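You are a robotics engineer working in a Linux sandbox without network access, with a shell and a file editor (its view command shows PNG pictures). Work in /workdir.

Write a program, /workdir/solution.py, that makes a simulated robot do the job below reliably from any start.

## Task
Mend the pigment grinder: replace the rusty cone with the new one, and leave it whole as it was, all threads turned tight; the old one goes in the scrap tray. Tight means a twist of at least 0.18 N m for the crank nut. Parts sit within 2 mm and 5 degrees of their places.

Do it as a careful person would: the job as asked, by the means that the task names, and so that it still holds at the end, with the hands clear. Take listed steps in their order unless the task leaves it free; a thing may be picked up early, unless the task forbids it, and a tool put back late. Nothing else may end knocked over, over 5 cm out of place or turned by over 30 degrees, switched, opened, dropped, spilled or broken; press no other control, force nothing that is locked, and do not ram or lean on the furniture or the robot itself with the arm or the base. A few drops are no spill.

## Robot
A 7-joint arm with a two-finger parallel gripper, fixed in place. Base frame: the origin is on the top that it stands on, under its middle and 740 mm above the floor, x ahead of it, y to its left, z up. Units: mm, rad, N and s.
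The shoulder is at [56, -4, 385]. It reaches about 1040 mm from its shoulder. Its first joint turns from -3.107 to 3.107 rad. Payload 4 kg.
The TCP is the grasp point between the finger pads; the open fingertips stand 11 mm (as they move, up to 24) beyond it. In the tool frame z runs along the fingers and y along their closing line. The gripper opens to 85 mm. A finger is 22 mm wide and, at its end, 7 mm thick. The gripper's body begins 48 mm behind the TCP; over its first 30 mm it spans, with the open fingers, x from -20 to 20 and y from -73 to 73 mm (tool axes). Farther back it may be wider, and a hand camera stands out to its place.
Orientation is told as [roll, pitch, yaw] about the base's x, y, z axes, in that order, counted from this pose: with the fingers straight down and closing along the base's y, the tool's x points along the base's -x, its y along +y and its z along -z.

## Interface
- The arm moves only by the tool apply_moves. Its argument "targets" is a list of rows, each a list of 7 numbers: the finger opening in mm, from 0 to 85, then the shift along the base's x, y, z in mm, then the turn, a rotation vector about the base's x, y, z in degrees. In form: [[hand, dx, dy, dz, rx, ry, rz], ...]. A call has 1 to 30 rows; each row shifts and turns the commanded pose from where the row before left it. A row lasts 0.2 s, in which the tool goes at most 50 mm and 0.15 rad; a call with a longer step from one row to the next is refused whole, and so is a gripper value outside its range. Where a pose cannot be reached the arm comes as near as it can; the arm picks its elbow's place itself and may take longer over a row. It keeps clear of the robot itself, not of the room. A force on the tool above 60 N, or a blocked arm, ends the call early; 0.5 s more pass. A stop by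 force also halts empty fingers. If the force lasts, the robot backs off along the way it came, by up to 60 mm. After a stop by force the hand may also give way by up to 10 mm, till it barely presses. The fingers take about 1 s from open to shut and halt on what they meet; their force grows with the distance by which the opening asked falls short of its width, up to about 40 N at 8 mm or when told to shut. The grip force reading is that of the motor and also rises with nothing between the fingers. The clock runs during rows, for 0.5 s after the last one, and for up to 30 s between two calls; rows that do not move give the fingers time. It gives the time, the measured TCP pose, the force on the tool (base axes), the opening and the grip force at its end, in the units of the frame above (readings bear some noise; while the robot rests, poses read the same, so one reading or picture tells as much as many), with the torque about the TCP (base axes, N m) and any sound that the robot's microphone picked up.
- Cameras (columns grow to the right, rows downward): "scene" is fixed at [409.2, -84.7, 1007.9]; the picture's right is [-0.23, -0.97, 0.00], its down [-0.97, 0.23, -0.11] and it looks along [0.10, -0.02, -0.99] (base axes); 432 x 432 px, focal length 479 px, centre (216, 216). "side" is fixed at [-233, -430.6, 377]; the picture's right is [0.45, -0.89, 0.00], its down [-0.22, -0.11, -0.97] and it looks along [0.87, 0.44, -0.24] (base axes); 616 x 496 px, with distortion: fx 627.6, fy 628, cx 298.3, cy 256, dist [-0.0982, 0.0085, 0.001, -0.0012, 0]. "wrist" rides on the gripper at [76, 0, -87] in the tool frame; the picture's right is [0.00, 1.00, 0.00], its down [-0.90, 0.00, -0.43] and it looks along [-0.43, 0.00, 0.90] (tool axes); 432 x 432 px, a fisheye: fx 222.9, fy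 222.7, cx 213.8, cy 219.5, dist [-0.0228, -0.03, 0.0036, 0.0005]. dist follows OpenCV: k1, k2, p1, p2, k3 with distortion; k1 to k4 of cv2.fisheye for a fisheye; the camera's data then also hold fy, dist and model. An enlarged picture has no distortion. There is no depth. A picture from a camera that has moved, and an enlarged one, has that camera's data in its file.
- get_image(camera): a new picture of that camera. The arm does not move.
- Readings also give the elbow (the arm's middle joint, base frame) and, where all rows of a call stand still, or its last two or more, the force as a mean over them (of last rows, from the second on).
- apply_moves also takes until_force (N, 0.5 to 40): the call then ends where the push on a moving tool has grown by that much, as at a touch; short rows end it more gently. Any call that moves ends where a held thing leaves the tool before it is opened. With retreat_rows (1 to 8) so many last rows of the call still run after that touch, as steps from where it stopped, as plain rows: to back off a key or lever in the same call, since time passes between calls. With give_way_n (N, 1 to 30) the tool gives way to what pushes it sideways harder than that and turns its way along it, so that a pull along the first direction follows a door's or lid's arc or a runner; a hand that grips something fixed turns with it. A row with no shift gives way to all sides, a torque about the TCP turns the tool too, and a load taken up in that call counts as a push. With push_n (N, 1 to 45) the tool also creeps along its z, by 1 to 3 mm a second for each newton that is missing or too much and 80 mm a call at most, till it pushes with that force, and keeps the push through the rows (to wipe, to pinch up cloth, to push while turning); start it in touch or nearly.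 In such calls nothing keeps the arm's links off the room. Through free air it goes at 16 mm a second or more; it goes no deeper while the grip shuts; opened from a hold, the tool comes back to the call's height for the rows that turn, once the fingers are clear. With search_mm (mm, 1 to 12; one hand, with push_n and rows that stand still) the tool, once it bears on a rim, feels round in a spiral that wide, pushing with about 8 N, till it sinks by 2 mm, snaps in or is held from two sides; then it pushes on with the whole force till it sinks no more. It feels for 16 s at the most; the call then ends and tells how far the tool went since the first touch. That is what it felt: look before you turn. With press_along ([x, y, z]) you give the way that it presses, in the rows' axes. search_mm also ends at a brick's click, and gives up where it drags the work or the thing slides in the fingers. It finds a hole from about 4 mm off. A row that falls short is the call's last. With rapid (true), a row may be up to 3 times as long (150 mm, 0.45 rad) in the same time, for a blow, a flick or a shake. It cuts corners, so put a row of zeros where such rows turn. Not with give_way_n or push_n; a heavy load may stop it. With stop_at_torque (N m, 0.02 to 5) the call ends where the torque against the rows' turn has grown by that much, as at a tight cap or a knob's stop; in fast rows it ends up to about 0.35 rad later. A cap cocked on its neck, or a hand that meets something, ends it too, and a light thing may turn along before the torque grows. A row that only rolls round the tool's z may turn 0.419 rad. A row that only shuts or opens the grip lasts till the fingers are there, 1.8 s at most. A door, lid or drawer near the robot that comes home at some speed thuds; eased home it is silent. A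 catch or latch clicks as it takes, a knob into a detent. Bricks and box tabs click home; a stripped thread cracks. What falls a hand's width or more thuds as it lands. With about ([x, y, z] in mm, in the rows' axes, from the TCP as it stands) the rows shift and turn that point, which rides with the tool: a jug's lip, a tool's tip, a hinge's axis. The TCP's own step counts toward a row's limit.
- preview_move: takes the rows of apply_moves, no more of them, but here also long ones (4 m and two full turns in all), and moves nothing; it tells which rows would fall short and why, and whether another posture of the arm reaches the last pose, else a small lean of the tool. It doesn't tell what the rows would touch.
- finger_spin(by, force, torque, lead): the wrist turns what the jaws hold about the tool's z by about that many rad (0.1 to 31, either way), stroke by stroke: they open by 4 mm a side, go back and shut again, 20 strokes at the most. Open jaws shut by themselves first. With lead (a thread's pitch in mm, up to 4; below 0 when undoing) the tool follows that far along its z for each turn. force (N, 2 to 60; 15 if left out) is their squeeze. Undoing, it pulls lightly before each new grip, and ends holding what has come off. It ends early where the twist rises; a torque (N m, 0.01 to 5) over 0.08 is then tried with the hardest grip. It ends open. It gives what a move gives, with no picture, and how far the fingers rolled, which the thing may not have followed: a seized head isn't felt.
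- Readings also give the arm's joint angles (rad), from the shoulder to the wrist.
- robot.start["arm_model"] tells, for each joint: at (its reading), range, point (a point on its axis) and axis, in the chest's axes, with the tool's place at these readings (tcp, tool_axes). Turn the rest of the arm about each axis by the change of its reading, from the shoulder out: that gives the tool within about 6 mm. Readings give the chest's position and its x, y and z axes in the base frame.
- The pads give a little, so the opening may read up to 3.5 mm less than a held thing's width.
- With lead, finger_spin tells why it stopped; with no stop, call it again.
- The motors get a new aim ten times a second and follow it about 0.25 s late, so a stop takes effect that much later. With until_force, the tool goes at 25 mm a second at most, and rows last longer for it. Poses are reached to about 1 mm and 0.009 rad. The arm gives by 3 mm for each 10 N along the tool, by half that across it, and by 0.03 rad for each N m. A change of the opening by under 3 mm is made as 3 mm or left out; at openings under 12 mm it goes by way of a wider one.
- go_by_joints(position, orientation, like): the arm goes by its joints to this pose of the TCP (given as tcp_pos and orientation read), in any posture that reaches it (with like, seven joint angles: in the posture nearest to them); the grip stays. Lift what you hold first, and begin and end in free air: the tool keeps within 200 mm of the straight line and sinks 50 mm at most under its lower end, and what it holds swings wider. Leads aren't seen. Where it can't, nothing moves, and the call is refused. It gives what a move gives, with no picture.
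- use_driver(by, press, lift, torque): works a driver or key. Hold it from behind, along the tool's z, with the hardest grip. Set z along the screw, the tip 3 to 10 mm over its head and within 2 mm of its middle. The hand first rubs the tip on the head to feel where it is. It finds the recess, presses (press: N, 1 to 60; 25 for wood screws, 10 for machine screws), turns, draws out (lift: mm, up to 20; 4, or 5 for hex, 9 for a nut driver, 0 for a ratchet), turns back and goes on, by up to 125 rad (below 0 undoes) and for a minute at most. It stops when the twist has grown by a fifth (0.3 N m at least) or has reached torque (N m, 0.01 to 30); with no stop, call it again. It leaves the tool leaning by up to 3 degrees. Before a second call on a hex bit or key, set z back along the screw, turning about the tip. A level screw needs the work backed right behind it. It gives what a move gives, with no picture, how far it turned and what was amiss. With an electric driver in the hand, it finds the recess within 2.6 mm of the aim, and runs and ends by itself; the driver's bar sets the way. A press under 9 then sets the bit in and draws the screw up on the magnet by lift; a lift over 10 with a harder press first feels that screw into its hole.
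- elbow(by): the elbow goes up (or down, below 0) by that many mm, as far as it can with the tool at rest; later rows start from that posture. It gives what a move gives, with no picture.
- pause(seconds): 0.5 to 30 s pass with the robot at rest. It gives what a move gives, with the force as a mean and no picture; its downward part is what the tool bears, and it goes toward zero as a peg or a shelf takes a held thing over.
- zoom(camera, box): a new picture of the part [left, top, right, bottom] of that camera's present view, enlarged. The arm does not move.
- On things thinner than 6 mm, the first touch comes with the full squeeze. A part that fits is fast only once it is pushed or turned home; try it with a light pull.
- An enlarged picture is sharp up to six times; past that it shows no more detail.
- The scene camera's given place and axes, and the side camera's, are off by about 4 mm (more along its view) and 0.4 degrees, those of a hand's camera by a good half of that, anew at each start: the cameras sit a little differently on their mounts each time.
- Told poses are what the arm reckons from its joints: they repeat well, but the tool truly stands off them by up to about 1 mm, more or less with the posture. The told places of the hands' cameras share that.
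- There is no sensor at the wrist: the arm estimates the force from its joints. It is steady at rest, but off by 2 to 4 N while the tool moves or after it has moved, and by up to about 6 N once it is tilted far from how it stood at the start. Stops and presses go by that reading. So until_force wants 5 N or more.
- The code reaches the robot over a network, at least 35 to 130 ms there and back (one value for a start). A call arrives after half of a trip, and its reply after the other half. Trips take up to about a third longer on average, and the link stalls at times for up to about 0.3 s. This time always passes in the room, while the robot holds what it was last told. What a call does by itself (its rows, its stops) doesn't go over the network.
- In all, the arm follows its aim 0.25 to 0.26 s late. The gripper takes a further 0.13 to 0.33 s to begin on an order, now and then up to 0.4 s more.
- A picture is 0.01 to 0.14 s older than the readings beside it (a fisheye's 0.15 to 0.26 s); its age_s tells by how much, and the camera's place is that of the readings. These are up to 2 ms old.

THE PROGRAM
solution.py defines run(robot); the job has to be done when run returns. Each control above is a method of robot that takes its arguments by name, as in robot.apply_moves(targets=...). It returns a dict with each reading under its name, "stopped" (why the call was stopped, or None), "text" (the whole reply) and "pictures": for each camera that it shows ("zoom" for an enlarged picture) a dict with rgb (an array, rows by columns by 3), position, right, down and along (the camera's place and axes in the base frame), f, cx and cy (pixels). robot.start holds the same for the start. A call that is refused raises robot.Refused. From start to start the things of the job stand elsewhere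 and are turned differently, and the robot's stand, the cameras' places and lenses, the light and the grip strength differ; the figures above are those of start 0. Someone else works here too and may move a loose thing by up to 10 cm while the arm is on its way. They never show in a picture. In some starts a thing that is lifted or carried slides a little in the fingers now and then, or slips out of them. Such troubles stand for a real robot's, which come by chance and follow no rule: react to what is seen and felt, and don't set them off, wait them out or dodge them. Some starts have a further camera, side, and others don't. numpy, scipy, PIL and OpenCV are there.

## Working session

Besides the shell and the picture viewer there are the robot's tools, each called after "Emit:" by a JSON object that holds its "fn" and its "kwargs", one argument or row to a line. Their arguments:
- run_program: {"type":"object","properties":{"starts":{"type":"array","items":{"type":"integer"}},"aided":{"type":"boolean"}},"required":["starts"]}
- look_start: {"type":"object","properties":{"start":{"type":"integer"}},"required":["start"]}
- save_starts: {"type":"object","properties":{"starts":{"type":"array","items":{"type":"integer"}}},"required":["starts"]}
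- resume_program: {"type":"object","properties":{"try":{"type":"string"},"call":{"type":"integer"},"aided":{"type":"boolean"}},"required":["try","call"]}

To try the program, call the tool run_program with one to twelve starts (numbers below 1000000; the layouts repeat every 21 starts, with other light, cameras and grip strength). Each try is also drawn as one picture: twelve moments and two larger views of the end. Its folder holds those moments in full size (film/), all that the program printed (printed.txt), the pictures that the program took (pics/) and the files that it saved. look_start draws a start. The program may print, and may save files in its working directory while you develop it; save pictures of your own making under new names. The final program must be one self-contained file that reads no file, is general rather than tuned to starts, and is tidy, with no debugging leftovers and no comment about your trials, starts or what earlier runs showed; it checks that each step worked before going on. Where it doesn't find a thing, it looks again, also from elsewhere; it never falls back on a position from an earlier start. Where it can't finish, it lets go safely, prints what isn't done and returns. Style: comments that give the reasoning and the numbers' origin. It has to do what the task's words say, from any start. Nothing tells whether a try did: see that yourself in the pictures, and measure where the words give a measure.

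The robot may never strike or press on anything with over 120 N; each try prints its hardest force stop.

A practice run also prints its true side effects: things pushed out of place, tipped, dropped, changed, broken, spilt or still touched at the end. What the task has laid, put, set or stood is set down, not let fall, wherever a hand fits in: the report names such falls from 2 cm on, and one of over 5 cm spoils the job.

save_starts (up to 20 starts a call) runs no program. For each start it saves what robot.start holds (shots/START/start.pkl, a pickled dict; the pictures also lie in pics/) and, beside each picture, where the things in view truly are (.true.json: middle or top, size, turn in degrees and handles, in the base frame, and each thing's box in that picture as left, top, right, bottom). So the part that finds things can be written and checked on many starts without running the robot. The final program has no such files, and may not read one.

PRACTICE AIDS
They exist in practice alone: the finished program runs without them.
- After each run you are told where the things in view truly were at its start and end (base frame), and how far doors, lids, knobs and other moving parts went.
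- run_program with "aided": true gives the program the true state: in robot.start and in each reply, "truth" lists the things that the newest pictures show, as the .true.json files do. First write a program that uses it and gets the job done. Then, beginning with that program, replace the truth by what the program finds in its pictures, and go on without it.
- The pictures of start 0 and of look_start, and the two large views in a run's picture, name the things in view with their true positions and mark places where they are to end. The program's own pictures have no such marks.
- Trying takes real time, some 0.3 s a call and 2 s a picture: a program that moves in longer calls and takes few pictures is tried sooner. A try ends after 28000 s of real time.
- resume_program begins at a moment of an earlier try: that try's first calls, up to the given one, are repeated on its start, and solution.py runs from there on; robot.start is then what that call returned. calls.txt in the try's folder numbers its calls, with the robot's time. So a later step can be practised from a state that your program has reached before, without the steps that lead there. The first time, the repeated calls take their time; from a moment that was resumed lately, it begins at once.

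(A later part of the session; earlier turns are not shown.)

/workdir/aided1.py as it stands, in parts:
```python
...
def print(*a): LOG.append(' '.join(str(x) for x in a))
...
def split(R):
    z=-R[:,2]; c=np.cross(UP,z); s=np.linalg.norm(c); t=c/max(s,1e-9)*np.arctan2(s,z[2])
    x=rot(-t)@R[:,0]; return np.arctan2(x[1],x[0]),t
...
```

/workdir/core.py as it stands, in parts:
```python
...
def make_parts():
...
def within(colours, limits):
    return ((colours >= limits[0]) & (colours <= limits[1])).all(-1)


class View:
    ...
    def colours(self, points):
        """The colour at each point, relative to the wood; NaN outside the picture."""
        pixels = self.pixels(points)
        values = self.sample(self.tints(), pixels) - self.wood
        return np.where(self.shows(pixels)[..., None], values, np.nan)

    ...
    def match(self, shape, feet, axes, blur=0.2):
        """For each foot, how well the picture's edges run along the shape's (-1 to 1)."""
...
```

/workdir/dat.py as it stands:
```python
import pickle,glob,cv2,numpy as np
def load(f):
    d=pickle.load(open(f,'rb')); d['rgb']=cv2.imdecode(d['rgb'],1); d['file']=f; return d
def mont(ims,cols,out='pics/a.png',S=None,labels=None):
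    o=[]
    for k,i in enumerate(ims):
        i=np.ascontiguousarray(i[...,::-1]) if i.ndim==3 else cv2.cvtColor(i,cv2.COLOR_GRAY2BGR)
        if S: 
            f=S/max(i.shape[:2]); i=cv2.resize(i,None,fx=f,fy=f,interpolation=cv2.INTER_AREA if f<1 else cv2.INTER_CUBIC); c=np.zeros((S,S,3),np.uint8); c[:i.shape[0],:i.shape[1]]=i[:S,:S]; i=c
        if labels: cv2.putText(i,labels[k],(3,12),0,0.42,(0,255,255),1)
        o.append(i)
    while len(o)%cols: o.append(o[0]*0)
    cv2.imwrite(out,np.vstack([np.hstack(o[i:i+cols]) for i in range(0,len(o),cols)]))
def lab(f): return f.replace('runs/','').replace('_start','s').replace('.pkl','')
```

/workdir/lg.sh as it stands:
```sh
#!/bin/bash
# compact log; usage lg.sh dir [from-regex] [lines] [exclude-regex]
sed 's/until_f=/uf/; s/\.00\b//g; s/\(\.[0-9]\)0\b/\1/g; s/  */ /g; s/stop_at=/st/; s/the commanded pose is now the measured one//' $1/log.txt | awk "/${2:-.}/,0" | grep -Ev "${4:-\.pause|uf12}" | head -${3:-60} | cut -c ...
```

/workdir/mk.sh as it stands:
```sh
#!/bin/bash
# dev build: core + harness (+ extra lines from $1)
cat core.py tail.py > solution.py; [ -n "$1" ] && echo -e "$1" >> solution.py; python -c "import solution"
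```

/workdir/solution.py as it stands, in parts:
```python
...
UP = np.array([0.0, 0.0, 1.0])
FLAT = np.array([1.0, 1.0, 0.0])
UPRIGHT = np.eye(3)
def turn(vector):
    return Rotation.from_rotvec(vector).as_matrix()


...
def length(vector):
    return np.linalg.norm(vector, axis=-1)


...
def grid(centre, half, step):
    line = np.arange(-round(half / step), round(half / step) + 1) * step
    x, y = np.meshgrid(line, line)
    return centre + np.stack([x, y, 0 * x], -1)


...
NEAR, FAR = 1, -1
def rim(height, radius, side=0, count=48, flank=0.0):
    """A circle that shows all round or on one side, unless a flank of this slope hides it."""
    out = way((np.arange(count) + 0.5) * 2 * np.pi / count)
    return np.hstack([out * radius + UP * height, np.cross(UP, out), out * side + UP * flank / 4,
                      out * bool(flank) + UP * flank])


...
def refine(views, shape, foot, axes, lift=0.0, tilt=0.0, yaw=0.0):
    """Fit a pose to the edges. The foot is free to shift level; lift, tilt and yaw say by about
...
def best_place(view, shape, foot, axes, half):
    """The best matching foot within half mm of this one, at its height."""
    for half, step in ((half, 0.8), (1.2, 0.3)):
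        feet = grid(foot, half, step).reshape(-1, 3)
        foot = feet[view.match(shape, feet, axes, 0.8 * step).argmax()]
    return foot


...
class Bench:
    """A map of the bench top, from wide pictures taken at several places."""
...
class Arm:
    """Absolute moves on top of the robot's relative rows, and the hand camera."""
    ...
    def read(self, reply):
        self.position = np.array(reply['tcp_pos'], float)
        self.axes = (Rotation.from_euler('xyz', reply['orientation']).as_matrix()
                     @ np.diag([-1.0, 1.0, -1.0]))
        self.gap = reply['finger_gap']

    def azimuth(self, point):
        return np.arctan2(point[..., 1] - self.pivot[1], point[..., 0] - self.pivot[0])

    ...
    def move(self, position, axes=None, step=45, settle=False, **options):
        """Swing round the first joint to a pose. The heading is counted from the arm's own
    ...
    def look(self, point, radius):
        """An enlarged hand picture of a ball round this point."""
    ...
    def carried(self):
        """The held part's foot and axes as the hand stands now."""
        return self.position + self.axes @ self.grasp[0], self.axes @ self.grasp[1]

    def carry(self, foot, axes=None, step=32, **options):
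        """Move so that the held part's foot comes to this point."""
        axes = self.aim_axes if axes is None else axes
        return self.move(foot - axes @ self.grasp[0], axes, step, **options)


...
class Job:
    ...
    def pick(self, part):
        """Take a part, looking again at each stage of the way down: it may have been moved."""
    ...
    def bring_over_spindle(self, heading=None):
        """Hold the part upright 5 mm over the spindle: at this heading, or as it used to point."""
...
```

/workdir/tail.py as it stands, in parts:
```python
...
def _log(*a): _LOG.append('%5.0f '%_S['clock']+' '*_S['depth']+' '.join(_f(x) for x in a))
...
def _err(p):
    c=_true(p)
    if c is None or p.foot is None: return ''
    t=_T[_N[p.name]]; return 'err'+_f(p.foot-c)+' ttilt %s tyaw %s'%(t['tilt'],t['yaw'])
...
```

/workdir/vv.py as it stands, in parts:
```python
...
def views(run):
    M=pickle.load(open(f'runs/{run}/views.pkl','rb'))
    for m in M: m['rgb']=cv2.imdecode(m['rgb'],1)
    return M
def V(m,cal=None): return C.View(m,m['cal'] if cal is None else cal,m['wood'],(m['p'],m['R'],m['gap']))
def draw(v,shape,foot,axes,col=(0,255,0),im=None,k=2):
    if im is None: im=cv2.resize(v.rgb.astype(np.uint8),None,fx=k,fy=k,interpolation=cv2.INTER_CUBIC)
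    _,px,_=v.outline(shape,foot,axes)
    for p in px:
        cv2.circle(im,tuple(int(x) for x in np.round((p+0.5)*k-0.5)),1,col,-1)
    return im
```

```bash
cd /workdir && grep -n "def bring_over_spindle" -A62 core_v2.py | cut -c1-130; for d in runs/012_start* runs/018_start*; do echo $d $(awk '/> fit hopper/,/> fit cover/' $d/log.txt | grep -E "until_f=(7|10)|push_n" | head -3 | sed 's/until_f=//; s/  */ /g; s/\.00//g; s/tz.*//' | cut -c1-70 | tr '\n' ';'); done; cat vv.py
```

```text
1028:    def bring_over_spindle(self, heading):
1029-        """Hold the part upright 5 mm over the spindle, after a look at both from close by."""
1030-        arm = self.arm
1031-        self.rise()
1032-        axes = self.upright_axes(heading)
1033-        aside = way(heading) * -30 + way(heading + np.pi / 2) * 22  # else the part hides the tip
1034-        arm.carry(self.spindle + aside + UP * CARRY_HEIGHT, axes, settle=True)
1035-        view = arm.look(self.spindle + 105 * UP, 50)
1036-        if not self.sight_grinder(view):
1037-            self.find_grinder([self.spindle] + list(self.search_places(self.spindle)))
1038-            raise Mishap('the grinder has been moved')
1039-        self.sight_held()
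1040-        if arm.held.lever is not None:
1041-            heading += wrap(self.crank_yaw() - yaw_of(arm.carried()[1]))
1042-        arm.carry(self.spindle + UP * CARRY_HEIGHT, self.upright_axes(heading))
1043-        arm.carry(self.spindle + UP * (SPINDLE_TOP + 5), step=8, settle=True)
1044-
1045-    def crank_yaw(self):
1046-        return yaw_of(self.base_axes) + self.crank_angle
1047-
1048-    def push_past(self, height):
1049-        """Lower the held part to this height; if it bears on a rim, feel round for the way in."""
1050-        arm = self.arm
1051-        if not arm.carry(self.spindle + UP * height, step=2.5, until_force=TOUCH):
1052-            if arm.carried()[0][2] > height + 1.5:
1053-                arm.follow([(arm.aim, arm.aim_axes)] * 3, push_n=10, search_mm=4, press_along=[0, 0, -1])
1054-        if arm.carried()[0][2] > height + 2:
1055-            raise Mishap(f"the {arm.held.name} won't go on")
1056-
1057-    def fit(self, part):
1058-        arm = self.arm
1059-        if part is self.crank and arm.held is not part:
1060-            view = self.look_down(self.spindle + 30 * UP, 100, 230)
1061-            self.sight_grinder(view)
1062-            self.sight_base(view, yaw_of(self.base_axes) + np.arange(-0.7, 0.7, 0.02))
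1063-        self.pick(part)
1064-        heading = arm.azimuth(self.spindle)
1065-        if part is self.crank:
1066-            heading = self.crank_yaw() + yaw_of(arm.axes) - yaw_of(arm.carried()[1])
1067-        self.bring_over_spindle(heading)
1068-        if part is self.hopper:  # it clears the spindle and the cone, but its recess by 1.5 mm
1069-            arm.carry(self.spindle + UP * (part.seat + 14), step=5, settle=True, until_force=10)
1070-            self.push_past(part.seat + 2)
1071-        else:
1072-            self.push_past(SPINDLE_TOP - 7)
1073-        foot = arm.carried()[0] * FLAT + UP * part.seat
1074-        if arm.carried()[0][2] > part.seat + 8:
1075-            arm.carry(foot + 6 * UP, step=5, until_force=12)
1076-        if abs(self.lower(foot)) > 3:
1077-            raise Mishap(f"the {part.name} doesn't reach its seat")
1078-        self.release()
1079-        self.stack.append(part)
1080-        part.foot, part.axes = self.spindle + UP * part.seat, turn(UP * yaw_of(part.axes))
1081-        if not self.sight(part) or length((part.foot - self.spindle) * FLAT) > 2.5:
1082-            raise Mishap(f"the {part.name} doesn't sit in its place")
1083-
1084-    # ----- the thread
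1085-
1086-    def turn_nut(self, sense):
1087-        """One stroke, with the wrist wound up for it first: 1 undoes and -1 screws down."""
1088-        arm, nut = self.arm, self.nut
1089-        arm.fingers(nut.width + 8)
1090-        heading = arm.azimuth(self.spindle)
runs/012_start0 375 .c245 17 10 (432.50 -20.30 108.90) F (0.80 1.40 -0.40) ; 377 .c246 5 7 (433.10 -19.50 96.90) F (3.10 1 0.30) ; 379 .c247 4 7 (433 -19.40 94.80) F (1.20 -0.30 0.10) ;
runs/012_start1 340 .c238 17 10 (457 -146.60 109.10) F (-0.50 -1.50 -2.40) ; 342 .c239 5 7 (457.40 -146 97.30) F (0 -2.30 -2.10) ; 343 .c240 4 7 (457.40 -146.20 94.40) F (1.10 -2.20 -2.20) ;
runs/012_start10 389 .c259 17 10 (318.40 360 108.50) F (-3 -1.80 -2.40) ; 390 .c260 5 7 (319 360.60 96.10) F (-1.20 -2.50 -2) ; 392 .c261 4 7 (318.70 360.40 94.40) F (-0.80 -1.90 -2.10) ;
runs/012_start12
runs/012_start13 358 .c244 17 10 (234 490.20 107.60) F (-0.40 -0.70 -1.30) ; 360 .c245 5 7 (234.20 490.90 95.70) F (0 2.70 -2.50) ; 361 .c246 4 7 (234.50 491 94) F (-0.40 3.40 -1.90) ;
runs/012_start17 342 .c238 17 10 (534.50 -108 108.50) F (0.20 -0.30 -2.40) ; 344 .c239 5 7 (535 -107.20 96.90) F (2.20 0.60 -2.40) ; 345 .c240 4 7 (535 -107.50 94.80) F (1.40 -0.20 -2.60) ;
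runs/012_start19 374 .c251 17 10 (232.30 485.70 109.10) F (0.10 -0.60 -1.10) ; 376 .c252 5 7 (232.60 486.10 101) F (-0.50 -0.80 -1.30) ; 393 .c253 3 push_n=10 search_=4 press_a=[0, 0, -1] (232.30 487.40 95.;
runs/012_start2 349 .c238 17 10 (236.50 488.80 108.20) F (-0.20 1.40 -2.30) ; 351 .c239 5 7 (236.60 489.30 96.70) F (0 1.90 -2.10) ; 352 .c240 4 7 (236.40 489.50 94.30) F (0.20 1.10 -2.80) ;
runs/012_start3 347 .c237 17 10 (465.90 -45.40 107.70) F (0.10 0 -1.20) ; 349 .c238 5 7 (466.30 -45.10 95.60) F (-0.10 0.40 -2.30) ; 350 .c239 4 7 (466.50 -45.10 93.90) F (0.60 -0.70 -2.60) ;
runs/012_start4 359 .c238 17 10 (463.10 -96.10 115.10) F (-0.70 1.40 -1.80) ; 361 .c239 5 7 (464.50 -96.30 103.60) F (1.70 2.50 0) ; 362 .c240 4 7 (464 -96.30 101.40) F (0.60 2.60 -1.10) ;
runs/012_start5 351 .c237 17 10 (392.90 -71.30 109.20) F (0.70 -1.10 1.10) ; 353 .c238 5 7 (392.90 -70.80 96.80) F (-0.90 -0.60 -1.80) ; 354 .c239 4 7 (393.10 -70.90 94.70) F (-0.20 -1.10 -0.20) ;
runs/012_start7 401 .c287 17 10 (488.60 -92.40 109.40) F (-0.60 -0.60 -2.70) ; 402 .c288 5 7 (489 -92.70 97.20) F (0.50 0.30 -2.40) ; 404 .c289 4 7 (488.90 -92.50 94.60) F (-0.10 -0.10 -3.10) ;
runs/018_start0 379 .c242 17 10 (431.60 -19.70 108.40) F (-0.50 -0.60 -1.30) ; 381 .c243 5 7 (432.40 -20.10 99.60) F (1.40 1.20 -0.80) ; 392 .c244 3 push_n=10 search_=4 press_a=[0, 0, -1] (433.50 -21.20 94.;
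runs/018_start1 352 .c242 17 10 (460.10 -145.50 108.50) F (-0.10 -0.90 -3.70) ; 353 .c243 5 7 (460.10 -145.70 96) F (-1 0.70 -1.80) ; 355 .c244 4 7 (460.50 -145.70 94.10) F (-1.30 0.20 -2.10) ;
runs/018_start10 406 .c282 17 10 (317.70 358.60 107.50) F (-1.60 -0.60 -2.90) ; 408 .c283 5 7 (317.70 358.30 95.90) F (-1.30 -2.50 -3.50) ; 409 .c284 4 7 (317.90 358.20 93.90) F (-1 -1.70 -3) ;
runs/018_start11 372 .c255 17 10 (331.90 227.80 108.30) F (-1 -0.50 -1) ; 374 .c256 5 7 (333.70 228.50 98.20) F (1.10 1.10 3.60) ; 385 .c265 17 10 (331 227.10 108.50) F (0 -0.70 -0.40) ;
runs/018_start12
runs/018_start14 375 .c256 17 10 (413 -103.20 109) F (0.90 -2.20 -1) ; 376 .c257 5 7 (413.40 -103.80 96.90) F (2.60 -2.90 -1.60) ; 378 .c258 4 7 (413.30 -103.80 94.70) F (1.50 -2.50 -1.60) ;
runs/018_start15 351 .c241 17 10 (431.70 -16.20 108.60) F (-1.40 -0.30 -1.30) ; 353 .c242 5 7 (432 -16.50 96.80) F (-1 -0.40 -1.70) ; 354 .c243 4 7 (431.90 -16.70 94.20) F (-1.60 -1.10 -1.30) ;
runs/018_start2 353 .c242 17 10 (235.60 487.90 108.30) F (-0.20 1.40 -2.50) ; 354 .c243 5 7 (235.50 488.30 95.80) F (0 0.90 -2.70) ; 356 .c244 4 7 (235.70 488.30 94.50) F (0.10 1.30 -3.10) ;
runs/018_start4 362 .c242 17 10 (466 -96.20 109.10) F (-2.20 1.30 -2.80) ; 364 .c243 5 7 (465.90 -95.90 96.80) F (-1.90 1.30 -1) ; 365 .c244 4 7 (466.30 -96.30 94.40) F (-1.20 2.20 -1.30) ;
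runs/018_start7 382 .c262 17 10 (484.50 -91.90 109.30) F (-1 -1.30 -1.70) ; 384 .c263 5 7 (485.50 -92.10 100.30) F (-0.70 -1.30 3.80) ; 395 .c272 17 10 (485.20 -92.10 110.30) F (0.10 -0.70 -2.60) ;
runs/018_start8 364 .c241 17 10 (182.60 520.80 108.20) F (0 0.10 -0.70) ; 366 .c242 5 7 (182.50 521.90 99.50) F (-1 -1 3.90) ; 377 .c251 17 10 (181.10 521.20 109.10) F (-0.20 0.10 -0.80) ;
runs/018_start9 362 .c242 17 10 (352.70 377.10 107.80) F (1 0 -1.70) ; 364 .c243 5 7 (352.60 377.60 96.20) F (-0.10 0.80 -1.20) ; 365 .c244 4 7 (352.50 377.80 94) F (0.70 1.10 -1.70) ;
import pickle,cv2,numpy as np,importlib
import core as C
from dat import mont
def views(run):
    M=pickle.load(open(f'runs/{run}/views.pkl','rb'))
    for m in M: m['rgb']=cv2.imdecode(m['rgb'],1)
    return M
def V(m,cal=None): return C.View(m,m['cal'] if cal is None else cal,m['wood'],(m['p'],m['R'],m['gap']))
def draw(v,shape,foot,axes,col=(0,255,0),im=None,k=2):
    if im is None: im=cv2.resize(v.rgb.astype(np.uint8),None,fx=k,fy=k,interpolation=cv2.INTER_CUBIC)
    _,px,_=v.outline(shape,foot,axes)
    for p in px:
        cv2.circle(im,tuple(int(x) for x in np.round((p+0.5)*k-0.5)),1,col,-1)
    return im
```

```bash
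cd /workdir && cat > q1.py <<'E'
from vv import *
M=views('018_start12'); P=C.make_parts(); r=P[0]
ims=[]
for n in (44,45,46):
    m=M[n]; v=V(m); foot=m['spindle']+46*C.UP
    col=v.colours(foot+r.face)
    print(n,m['tag'],v.match(r.shape,foot,C.UPRIGHT),v.match(r.shape,foot,C.UPRIGHT,0.4),np.nanmedian(col,0),C.within(col,r.colour).mean())
    ims.append(cv2.resize(draw(v,r.shape,foot,C.UPRIGHT),(500,500)))
M=views('018_start8')
for n in (62,65,74):
    m=M[n]; v=V(m); f,a=m['parts']['hopper']
    ims.append(cv2.resize(draw(v,P[2].shape,f,a),(500,500)))
cv2.imwrite('pics/q1.png',np.vstack([np.hstack(ims[:3]),np.hstack(ims[3:])])[...,::-1])
E
python q1.py
```

```text
44 find_on_spindle.find [0.39790784] [0.39790784] [ 0.22840185 -0.08149351 -0.59030676] 1.0
45 measure.find_on_spindle [0.33007452] [0.40954825] [ 0.22292218 -0.08656619 -0.6197541 ] 1.0
46 measure.find_on_spindle [0.40296146] [0.47619056] [ 0.21877773 -0.07480489 -0.63589215] 1.0
```

View /workdir/pics/q1.png

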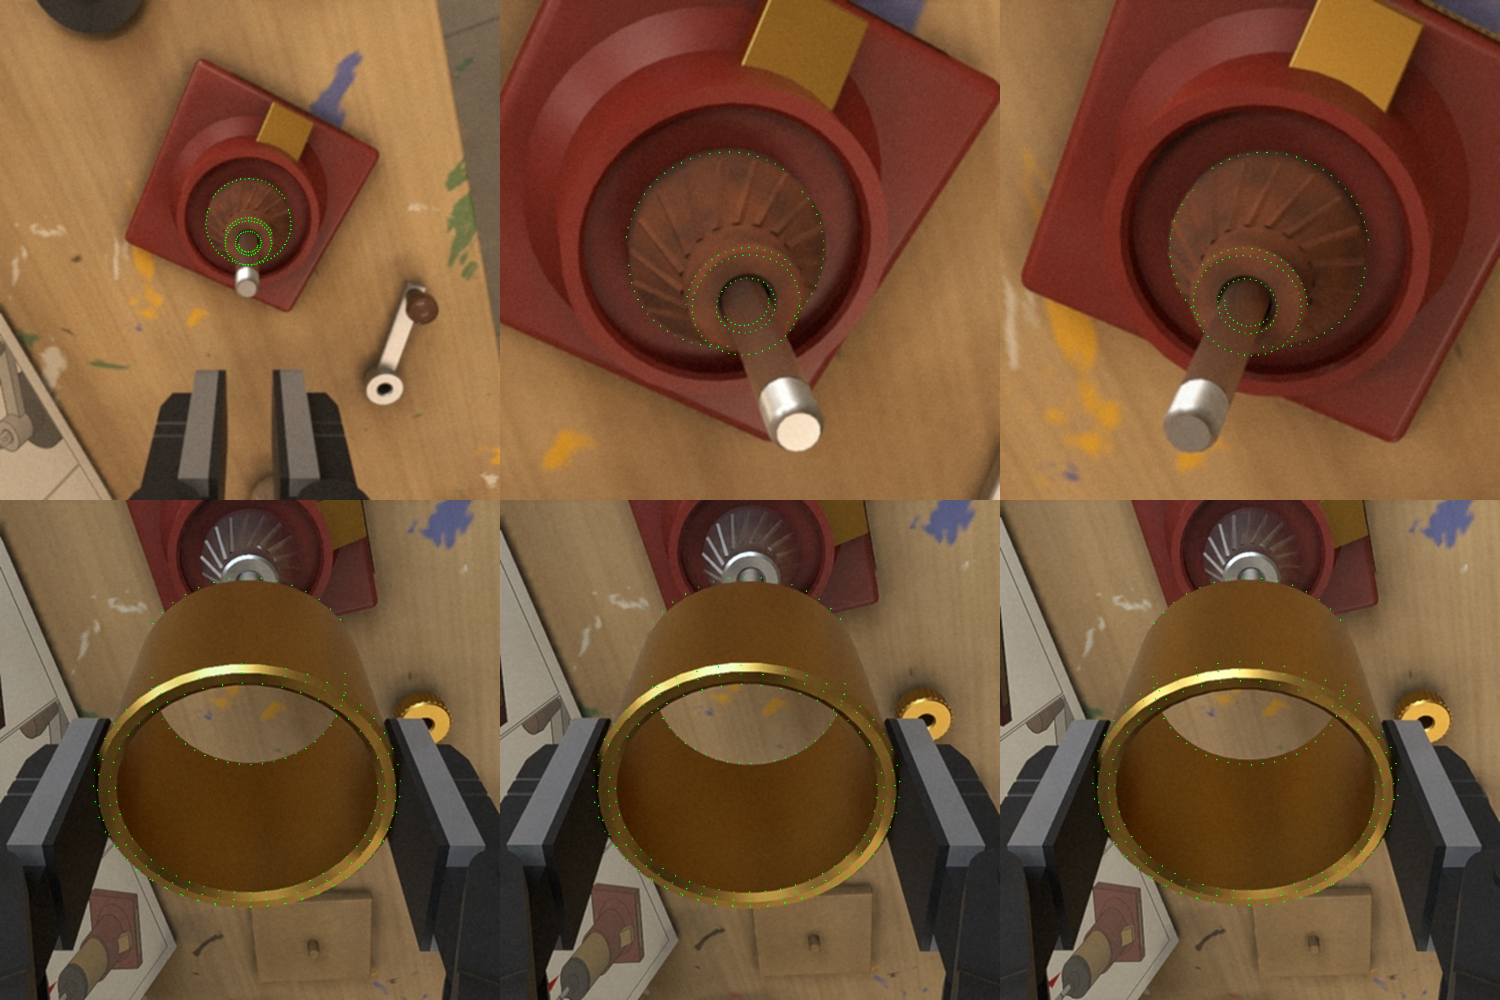

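```bash
cd /workdir && ls shots | tr '\n' ' '; grep -n "" runs/018_start8/calls.txt | sed -n '218,226p' | cut -c1-150; grep -n "" runs/018_start11/calls.txt | sed -n '218,240p' | cut -c1-100; cat x_tumble.py | head -30
```

```text
0 1 10 11 12 13 14 15 16 17 18 19 2 3 4 5 6 7 8 9 218:218 334.1 s apply_moves
219:219 335.9 s apply_moves
220:220 337.2 s apply_moves
221:221 338.6 s apply_moves
222:222 338.7 s zoom
223:223 340.6 s apply_moves
224:224 341.7 s apply_moves
225:225 341.8 s zoom
226:226 344.3 s apply_moves
218:218 322.9 s apply_moves
219:219 324.3 s apply_moves
220:220 325.6 s apply_moves
221:221 325.7 s zoom
222:222 326.8 s apply_moves
223:223 328.1 s apply_moves
224:224 328.1 s zoom
225:225 330.5 s apply_moves
226:226 331.8 s apply_moves
227:227 331.8 s zoom
228:228 333.0 s apply_moves
229:229 334.7 s apply_moves
230:230 336.1 s apply_moves
231:231 336.1 s zoom
232:232 338.7 s apply_moves
233:233 340.6 s apply_moves
234:234 340.6 s zoom
235:235 342.0 s apply_moves
236:236 342.1 s zoom
237:237 345.6 s apply_moves
238:238 347.7 s apply_moves
239:239 347.8 s zoom
240:240 350.2 s apply_moves

def _run(robot):
    j=Job(robot); a=j.arm; j.attempt(j.survey); rng=np.random.default_rng(int(abs(j.spindle[0]*977+j.spindle[1]*31))); out=[]
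    j.attempt(lambda: j.park(j.nut))
    for part in (j.crank,j.cover,j.hopper,j.rusty):
        for rep in range(2):
            try:
                if part is j.nut and part in j.stack: j.unscrew()
                j.attempt(lambda: j.pick(part))
                a.carry(j.spindle+UP*CARRY_HEIGHT,j.upright_axes(a.azimuth(j.spindle)))
                d=way(a.azimuth(j.spindle)+rng.choice([0,np.pi])+rng.uniform(-.9,.9)); moving=rng.random()<.6; off=rng.uniform(0,25) if moving else rng.uniform(8,60)
                a.carry(j.spindle+UP*CARRY_HEIGHT+d*off); a.held=None; a.opening=part.opening
                if moving: a.move(a.aim+d*128,step=32)
                else: a.fingers(part.opening)
            except Mishap as e: out.append('real '+str(e))
            part.lost=True; part.foot=j.spindle.copy(); robot.pause(seconds=2)
            j.look_down(j.spindle,400); t=_T[_N[part.name]]; c=np.array(t['centre'],float)
            out.append('%s %s%d:d%d z%d t%d'%(part.name[:5],'m' if moving else 's',off,length((c-j.spindle)*FLAT),t['foot_top_z'][0],t['tilt']))
            _log('DROP',out[-1],str(t))
            if c[2]<-20: break
            if t['tilt']>8:
                j.look_down(c*FLAT,150); ax=tool_axes(a.azimuth(c),a.lean(c))
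                for side in (-35,35):
                    p=c-ax[:,2]*130+ax[:,1]*side; p[2]=max(p[2],185) if length((p-j.spindle)*FLAT)<170 else p[2]
                    j.travel(p,ax); a.look(c,part.extent()+8)
                break
            if rep==1 and length((c-j.spindle)*FLAT)<40:
                try: j.attempt(lambda: j.park(part))
                except Failure: pass
        if length((c-j.spindle)*FLAT)<45 and part.lost: break
```

```bash
cd /workdir && cat >> tail.py <<'E'
# ---- state for resuming
import zlib as _z, base64 as _b64
def _dump(j):
    d={k:v for k,v in j.__dict__.items() if k in('spindle','base_axes','tray','bad_spots')}
    d['stack']=[p.name for p in j.stack]; d['parts']={p.name:{k:getattr(p,k) for k in('foot','axes','level','home','lost')} for p in j.parts}
    d['arm']={k:v for k,v in j.arm.__dict__.items() if k not in('robot','held','lens')}; d['held']=j.arm.held and j.arm.held.name
    d['lens']={k:(v if k!='rgb' else np.zeros((v.shape[0],1),np.uint8)) for k,v in j.arm.lens.items()}
    d['bench']=j.bench and (j.bench.cells[170,170],j.bench.to_edge.round().astype(np.int16),np.minimum(j.bench.to_thing,120).round().astype(np.int16))
    return d
def _load(robot,text):
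    d=_pk.loads(_z.decompress(_b64.b64decode(text))); j=Job.__new__(Job); j.robot=robot; j.arm=a=Arm.__new__(Arm); a.robot=robot
    a.__dict__.update(d['arm']); a.lens=d['lens']; a.read(robot.start)
    if length(a.aim-a.position)>5: a.aim,a.aim_axes=a.position,a.axes
    j.parts=make_parts(); j.rusty,j.new,j.hopper,j.cover,j.crank,j.nut=j.parts; by={p.name:p for p in j.parts}
    for n,s in d['parts'].items(): by[n].__dict__.update(s)
    a.held=by.get(d['held']); j.stack=[by[n] for n in d['stack']]
    for k in('spindle','base_axes','tray','bad_spots'): setattr(j,k,d[k])
    j.bench=None
    if d['bench']:
        j.bench=b=Bench.__new__(Bench); b.cells=grid(d['bench'][0],510,Bench.STEP); b.to_edge,b.to_thing=(x.astype(float) for x in d['bench'][1:])
    _S['job']=j; return j
_att=Job.attempt
def _att2(self,step):
    _S['k']=_S.get('k',-1)+1
    try: open('state_%d_call%d.txt'%(_S['k'],self.robot._n),'wb').write(_b64.b64encode(_z.compress(_pk.dumps(_dump(self)))))
    except Exception as e: _log('no state',e)
    return _att(self,step)
Job.attempt=_att2
E
cat > mkstate.py <<'E'
import sys,pickle,zlib,base64,numpy as np,core as C
from vv import views
run,n=sys.argv[1],int(sys.argv[2]); st=pickle.load(open('shots/%s/start.pkl'%run.split('start')[1],'rb'))
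class R: start=st
a=C.Arm(R); m=views(run)[n]; a.correction=m['cal']; a.wood=m['wood']; a.aim,a.aim_axes=m['p'],m['R']; a.opening=m['gap']
P=C.make_parts()
d=dict(spindle=m['spindle'],base_axes=C.turn(C.UP*np.radians(m['truth']['pigment grinder']['yaw'])),tray=np.array(m['truth']['scrap tray']['centre'])*C.FLAT,bad_spots=[],stack=m['stack'],held=None,
 parts={p.name:dict(foot=m['parts'][p.name][0],axes=m['parts'][p.name][1],level=p.seat,home=np.radians(m['truth']['pigment grinder']['yaw']),lost=False) for p in P},
 arm={k:v for k,v in a.__dict__.items() if k not in('robot','held','lens')},lens={k:(v if k!='rgb' else np.zeros((v.shape[0],1),np.uint8)) for k,v in a.lens.items()},
 bench=(m['spindle'],np.full((341,341),200,np.int16),np.full((341,341),100,np.int16)))
print("STATE=%r"%base64.b64encode(zlib.compress(pickle.dumps(d))))
E
cat > x_hop.py <<'E'
VERBOSE=True
def _run(robot):
    j=_load(robot,STATE); a=j.arm; h=j.hopper
    j.pick(h); j.bring_over_spindle(a.azimuth(j.spindle))
    def show(t): f,ax=a.carried(); _log(t,'carried-spindle',f-j.spindle,ax,'aim-pos',a.aim-a.position,_err(h))
    show('top')
    a.carry(j.spindle+UP*57,step=5,settle=True,until_force=10); show('57'); a.look(j.spindle+UP*65,48)
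    for k in range(3):
        a.move(a.aim+(j.spindle-a.carried()[0])*FLAT,settle=True); show('corr'); a.look(j.spindle+UP*65,48)
    for d in ([.5,0,0],[.5,0,0],[-.5,0,0],[-.5,0,0],[0,.5,0],[0,.5,0],[0,-1,0]):
        a.move(a.aim+d,settle=True); show(str(d))
    robot.pause(seconds=2); a.move(a.aim); show('pause')
    a.carry(j.spindle+UP*54.5,step=5,settle=True,until_force=10); show('54'); a.look(j.spindle+UP*65,48)
E
./mk.sh && python mkstate.py 018_start8 56 >> solution.py && cat x_hop.py >> solution.py && python -c "import solution" && wc -c solution.py
```

```text
72627 solution.py
```

Emit:
{"fn": "resume_program", "kwargs": {
  "try": "018_start8",
  "call": 225,
  "aided": true
}}

```text
start 8: the program ran to its end; ended at 381 s after 34 calls; force stops 0; side effects: hm hopper is still touched; picture: runs/019_start8/film.png
truly, at the start (base frame, mm): pigment grinder middle [182.0, 524.0, 65.0], turned 91.0 degrees; new cone middle [158.0, 236.0, 25.0], turned 81.0 degrees; grinder hopper middle [182.0, 524.0, 68.0], turned 91.0 degrees; hopper cover middle [182.0, 524.0, 95.0], turned 91.0 degrees; grinder crank middle [181.0, 553.0, 121.0], turned 91.0 degrees; crank nut middle [182.0, 524.0, 128.0], turned 91.0 degrees; scrap top [154.0, 719.0, 4.0], turned 94.0 degrees; etching paper middle [-270.0, 310.0, 110.0], its own corners [[-195.0, 405.0, 110.0], [-345.0, 405.0, 110.0], [-345.0, 215.0, 110.0], [-195.0, 215.0, 110.0]], 100% lying open; grinder leaflet middle [-32.0, 460.0, 133.0], turned 90.0 degrees; etching paper middle [-460.0, 310.0, 110.0], its own corners [[-385.0, 405.0, 110.0], [-535.0, 405.0, 110.0], [-535.0, 215.0, 110.0], [-385.0, 215.0, 110.0]], 100% lying open
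truly, at the end (base frame, mm): pigment grinder middle [182.0, 524.0, 65.0], turned 91.0 degrees; new cone middle [182.0, 523.0, 63.0], turned 100.0 degrees; grinder hopper middle [183.0, 524.0, 77.0], turned 91.0 degrees; hopper cover middle [253.0, 331.0, 11.0], turned 75.0 degrees; grinder crank middle [283.0, 640.0, 15.0], turned 70.0 degrees; crank nut middle [248.0, 403.0, 9.0], turned 100.0 degrees; rusty cone middle [156.0, 715.0, 21.0], turned 105.0 degrees; scrap top [154.0, 719.0, 4.0], turned 94.0 degrees; grinder leaflet middle [-32.0, 460.0, 133.0], turned 90.0 degrees; scrap tray middle [154.0, 719.0, 13.0], turned 94.0 degrees; spares board middle [158.0, 236.0, 9.0], turned 81.0 degrees; letter r block middle [282.0, 200.0, 12.0], turned 76.0 degrees; watercolour tin middle [200.0, 570.0, -323.0], turned 90.0 degrees
mishaps: []
```

```bash
cd /workdir && ./lg.sh runs/019_start8 "sight_held" 60 "\.c[0-9]"; cat > q1.py <<'E'
from vv import *
M=views('019_start8'); P=C.make_parts()
ims=[]
for n in (-5,-2,-1):
    m=M[n]; v=V(m); 
    ims.append(cv2.resize(draw(v,C.RECESS,m['spindle'],C.UPRIGHT),(640,640)))
cv2.imwrite('pics/q1.png',np.hstack(ims)[...,::-1])
E
python q1.py
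```

```text
 357 sight_held hopper v5 0.75 grasp [-1.0 0.5 48.7] R(-0.4,-0.1,y-0.3) err[0.6 -0.4 -0.3] ttilt 0 tyaw 91.0
 360 top carried-spindle [0.7 -0.1 134.9] R(0.2,0.2,y-0.3) aim-pos [-0.9 0.3 -0.9] err[0.6 -0.4 16.7] ttilt 1 tyaw 91.0
 364 57 carried-spindle [0.4 0.4 58.3] R(0.2,0.2,y-0.3) aim-pos [-0.6 -0.2 -1.3] err[0.6 -1.4 92.7] ttilt 1 tyaw 91.0
 365 corr carried-spindle [-0.0 -0.6 57.9] R(0.2,0.2,y-0.3) aim-pos [-0.6 0.4 -0.9] err[0.6 -0.4 93.7] ttilt 1 tyaw 91.0
 367 corr carried-spindle [-0.0 0.4 57.8] R(0.2,0.2,y-0.3) aim-pos [-0.5 -0.1 -0.8] err[0.6 -1.4 93.7] ttilt 1 tyaw 91.0
 368 corr carried-spindle [-0.2 -0.1 58.3] R(0.2,0.2,y-0.3) aim-pos [-0.3 0.0 -1.3] err[0.6 -0.4 92.7] ttilt 1 tyaw 91.0
 369 [0.5, 0, 0] carried-spindle [0.8 -0.6 58.2] R(0.2,0.2,y-0.3) aim-pos [-0.8 0.5 -1.2] err[-0.4 -0.4 92.7] ttilt 1 tyaw 91.0
 370 [0.5, 0, 0] carried-spindle [0.7 -0.5 58.2] R(0.2,0.2,y-0.3) aim-pos [-0.2 0.4 -1.2] err[-0.4 -0.4 92.7] ttilt 1 tyaw 91.0
 371 [-0.5, 0, 0] carried-spindle [0.7 -0.5 58.2] R(0.2,0.2,y-0.3) aim-pos [-0.7 0.4 -1.2] err[-0.4 -0.4 92.7] ttilt 1 tyaw 91.0
 372 [-0.5, 0, 0] carried-spindle [-0.1 0.0 58.6] R(0.2,0.2,y-0.3) aim-pos [-0.4 -0.1 -1.6] err[0.6 -0.4 92.7] ttilt 1 tyaw 91.0
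 374 [0, 0.5, 0] carried-spindle [-0.0 0.0 58.5] R(0.2,0.2,y-0.3) aim-pos [-0.5 0.4 -1.5] err[0.6 -0.4 92.7] ttilt 1 tyaw 91.0
 375 [0, 0.5, 0] carried-spindle [0.4 0.7 57.7] R(0.2,0.2,y-0.3) aim-pos [-0.9 0.2 -0.7] err[0.6 -1.4 93.7] ttilt 1 tyaw 91.0
 376 [0, -1, 0] carried-spindle [-0.1 -0.1 58.1] R(0.2,0.2,y-0.3) aim-pos [-0.4 0.0 -1.1] err[0.6 -0.4 92.7] ttilt 1 tyaw 91.0
 378 .pause -0.03 (-0.3 -0.6 -2.4)
 379 pause carried-spindle [-0.1 -0.2 58.0] R(0.2,0.2,y-0.3) aim-pos [-0.4 0.1 -1.0] err[0.6 -0.4 93.7] ttilt 1 tyaw 91.0
 380 54 carried-spindle [1.1 -0.2 55.4] R(0.2,0.2,y-0.3) aim-pos [-1.3 0.4 -0.9] err[-0.4 -0.4 95.7] ttilt 1 tyaw 91.0
 380 END cpu 1.99 tray [154.0 719.0 0.0] crank angle 91 {'pigment grinder': ([182.0, 524.0, 65.0], 91.0, 0), 'grinder crank': ([283.0, 640.0, 15.0], 70.0, 0)}
```

View /workdir/pics/q1.png

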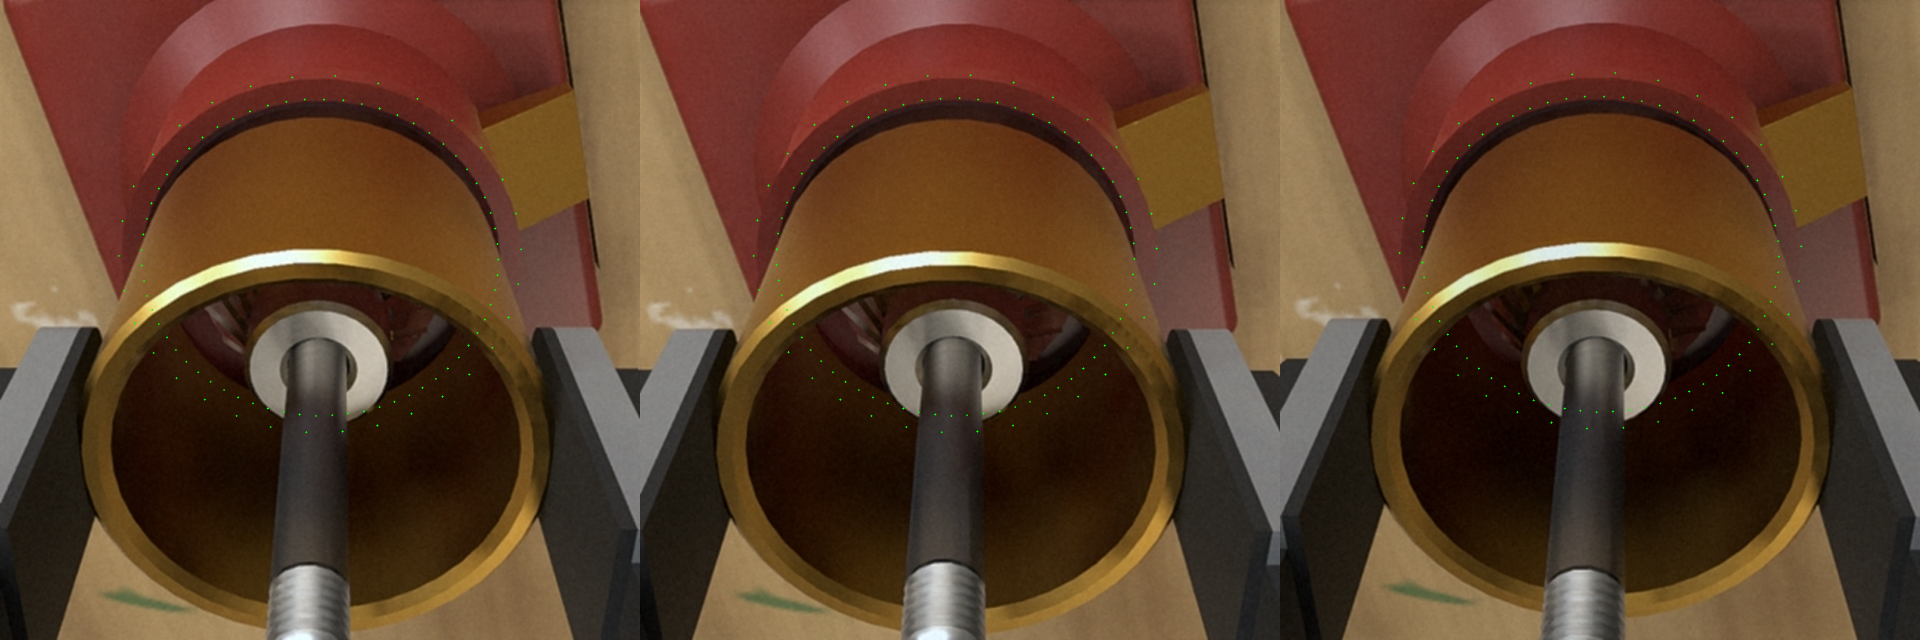

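```bash
cd /workdir && cat > x_hop.py <<'E'
def _miss(j):
    a=j.arm; foot,axes=a.carried(); view=a.look(j.spindle+UP*62,44)
    edge=rim(1,28,NEAR,96); mouth=np.vstack([rim(52,29.5,NEAR,96),rim(52,33.2,NEAR,96)])
    f=refine([view],edge,best_place(view,edge,foot,axes,1.6),axes)[0]
    r=refine([view],mouth,best_place(view,mouth,j.spindle,UPRIGHT,1.6),UPRIGHT)[0]
    return f,r,view.match(edge,f,axes)[0],view.match(mouth,r,UPRIGHT)[0]
def _run(robot):
    j=_load(robot,STATE); a=j.arm; h=j.hopper; az=a.azimuth(j.spindle); R=turn(UP*az)
    j.pick(h); j.bring_over_spindle(az)
    a.carry(j.spindle+UP*57,step=5,settle=True,until_force=10)
    for d in [(0,0),(-1,0),(1,0),(0,1),(0,-1),(-1.7,0),(1.7,0),(0,1.7),(0,-1.7),(-2.4,0),(2.4,0),(0,2.4),(0,-2.4),(-3,0),(3,0),(0,3),(0,-3)]:
        a.carry(j.spindle+UP*55+R@[*d,0],step=5,settle=True)
        f,r,s1,s2=_miss(j); c=a.carried()[0]
        ok=a.move(a.aim-UP*6,step=1.5,until_force=5); e=a.carried()[0]
        _log('T',d,'miss',((f-r)@R)[:2],'carr',((c-j.spindle)@R)[:2],s1,s2,ok,'z',e[2],'slid',((e-c)@R)[:2],_T['grinder hopper']['tilt'])
        a.move(a.aim+UP*7,step=5)
E
./mk.sh && python mkstate.py 018_start8 56 >> solution.py && cat x_hop.py >> solution.py && python -c "import solution"
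```

```text
(no output)
```

Emit:
{"fn": "resume_program", "kwargs": {
  "try": "018_start8",
  "call": 225,
  "aided": true
}}

```text
start 8: the program ran to its end; ended at 433 s after 84 calls; force stops 0; side effects: hm hopper is still touched; picture: runs/020_start8/film.png
truly, at the start (base frame, mm): pigment grinder middle [182.0, 524.0, 65.0], turned 91.0 degrees; new cone middle [158.0, 236.0, 25.0], turned 81.0 degrees; grinder hopper middle [182.0, 524.0, 68.0], turned 91.0 degrees; hopper cover middle [182.0, 524.0, 95.0], turned 91.0 degrees; grinder crank middle [181.0, 553.0, 121.0], turned 91.0 degrees; crank nut middle [182.0, 524.0, 128.0], turned 91.0 degrees; scrap top [154.0, 719.0, 4.0], turned 94.0 degrees; etching paper middle [-270.0, 310.0, 110.0], its own corners [[-195.0, 405.0, 110.0], [-345.0, 405.0, 110.0], [-345.0, 215.0, 110.0], [-195.0, 215.0, 110.0]], 100% lying open; grinder leaflet middle [-32.0, 460.0, 133.0], turned 90.0 degrees; etching paper middle [-460.0, 310.0, 110.0], its own corners [[-385.0, 405.0, 110.0], [-535.0, 405.0, 110.0], [-535.0, 215.0, 110.0], [-385.0, 215.0, 110.0]], 100% lying open
truly, at the end (base frame, mm): pigment grinder middle [182.0, 524.0, 65.0], turned 91.0 degrees; new cone middle [182.0, 523.0, 63.0], turned 100.0 degrees; grinder hopper middle [184.0, 523.0, 82.0], turned 90.0 degrees; hopper cover middle [253.0, 331.0, 11.0], turned 75.0 degrees; grinder crank middle [283.0, 640.0, 15.0], turned 70.0 degrees; crank nut middle [248.0, 403.0, 9.0], turned 100.0 degrees; rusty cone middle [156.0, 715.0, 21.0], turned 105.0 degrees; scrap top [154.0, 719.0, 4.0], turned 94.0 degrees; grinder leaflet middle [-32.0, 460.0, 133.0], turned 90.0 degrees; scrap tray middle [154.0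, 719.0, 13.0], turned 94.0 degrees; spares board middle [158.0, 236.0, 9.0], turned 81.0 degrees; letter r block middle [282.0, 200.0, 12.0], turned 76.0 degrees; watercolour tin middle [200.0, 570.0, -323.0], turned 90.0 degrees
mishaps: []
```

```bash
cd /workdir && ./lg.sh runs/020_start8 "sight_held" 60 "\.c[0-9]"
```

```text
 357 sight_held hopper v5 0.76 grasp [-0.4 0.6 49.2] R(-0.5,-0.1,y-0.4) err[0.1 -0.0 -0.1] ttilt 0 tyaw 91.0
 366 T (0 0) miss [0.8 0.6] carr [0.2 0.3] 0.97 0.85 True z 50.5 slid [0.1 0.0] 1
 370 T (-1 0) miss [-0.2 -0.1] carr [-0.7 -0.6] 0.97 0.85 True z 50.4 slid [-0.2 -0.0] 1
 374 T (1 0) miss [2.1 0.3] carr [1.5 -0.5] 0.98 0.85 False z 51.7 slid [-0.3 0.0] 1
 379 T (0 1) miss [0.9 1.8] carr [0.1 1.2] 0.96 0.86 False z 51.5 slid [0.1 -0.4] 1
 382 T (0 -1) miss [0.7 0.3] carr [-0.1 -0.1] 0.97 0.87 True z 49.3 slid [0.3 -0.3] 1
 386 T (-1.7 0) miss [-1.2 0.6] carr [-2.0 0.1] 0.95 0.83 True z 48.8 slid [0.7 0.2] 1
 390 T (1.7 0) miss [2.4 1.1] carr [1.2 0.6] 0.96 0.83 False z 51.5 slid [0.7 0.1] 1
 395 T (0 1.7) miss [0.7 2.5] carr [-0.6 2.0] 0.95 0.84 False z 51.8 slid [0.9 -0.2] 1
 399 T (0 -1.7) miss [0.1 -1.5] carr [-0.3 -1.9] 0.97 0.85 True z 48.9 slid [0.0 0.5] 1
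 403 T (-2.4 0) miss [-2.5 0.3] carr [-2.9 -0.3] 0.92 0.81 False z 51.7 slid [-0.1 0.4] 2
 407 T (2.4 0) miss [2.2 0.3] carr [2.7 -0.1] 0.97 0.86 False z 52.7 slid [0.0 -0.2] 2
 412 T (0 2.4) miss [-1.0 2.8] carr [-0.5 2.1] 0.91 0.84 False z 52 slid [0.3 -0.4] 2
 416 T (0 -2.4) miss [-0.8 -0.9] carr [-0.3 -1.4] 0.95 0.84 True z 48.9 slid [0.5 0.1] 2
 420 T (-3 0) miss [-3.4 0.7] carr [-3.5 0.2] 0.9 0.79 False z 51.7 slid [0.4 0.3] 2
 424 T (3 0) miss [3.0 0.6] carr [3.4 0.1] 0.92 0.8 False z 53.3 slid [-0.4 0.1] 2
 428 T (0 3) miss [-0.1 3.8] carr [0.3 3.0] 0.89 0.82 False z 52.4 slid [-0.2 -0.3] 2
 432 T (0 -3) miss [-1.2 -2.1] carr [-0.4 -2.8] 0.95 0.86 False z 52.7 slid [0.7 0.1] 2
 433 END cpu 7.23 tray [154.0 719.0 0.0] crank angle 91 {'pigment grinder': ([182.0, 524.0, 65.0], 91.0, 0), 'grinder crank': ([283.0, 640.0, 15.0], 70.0, 0)}
```

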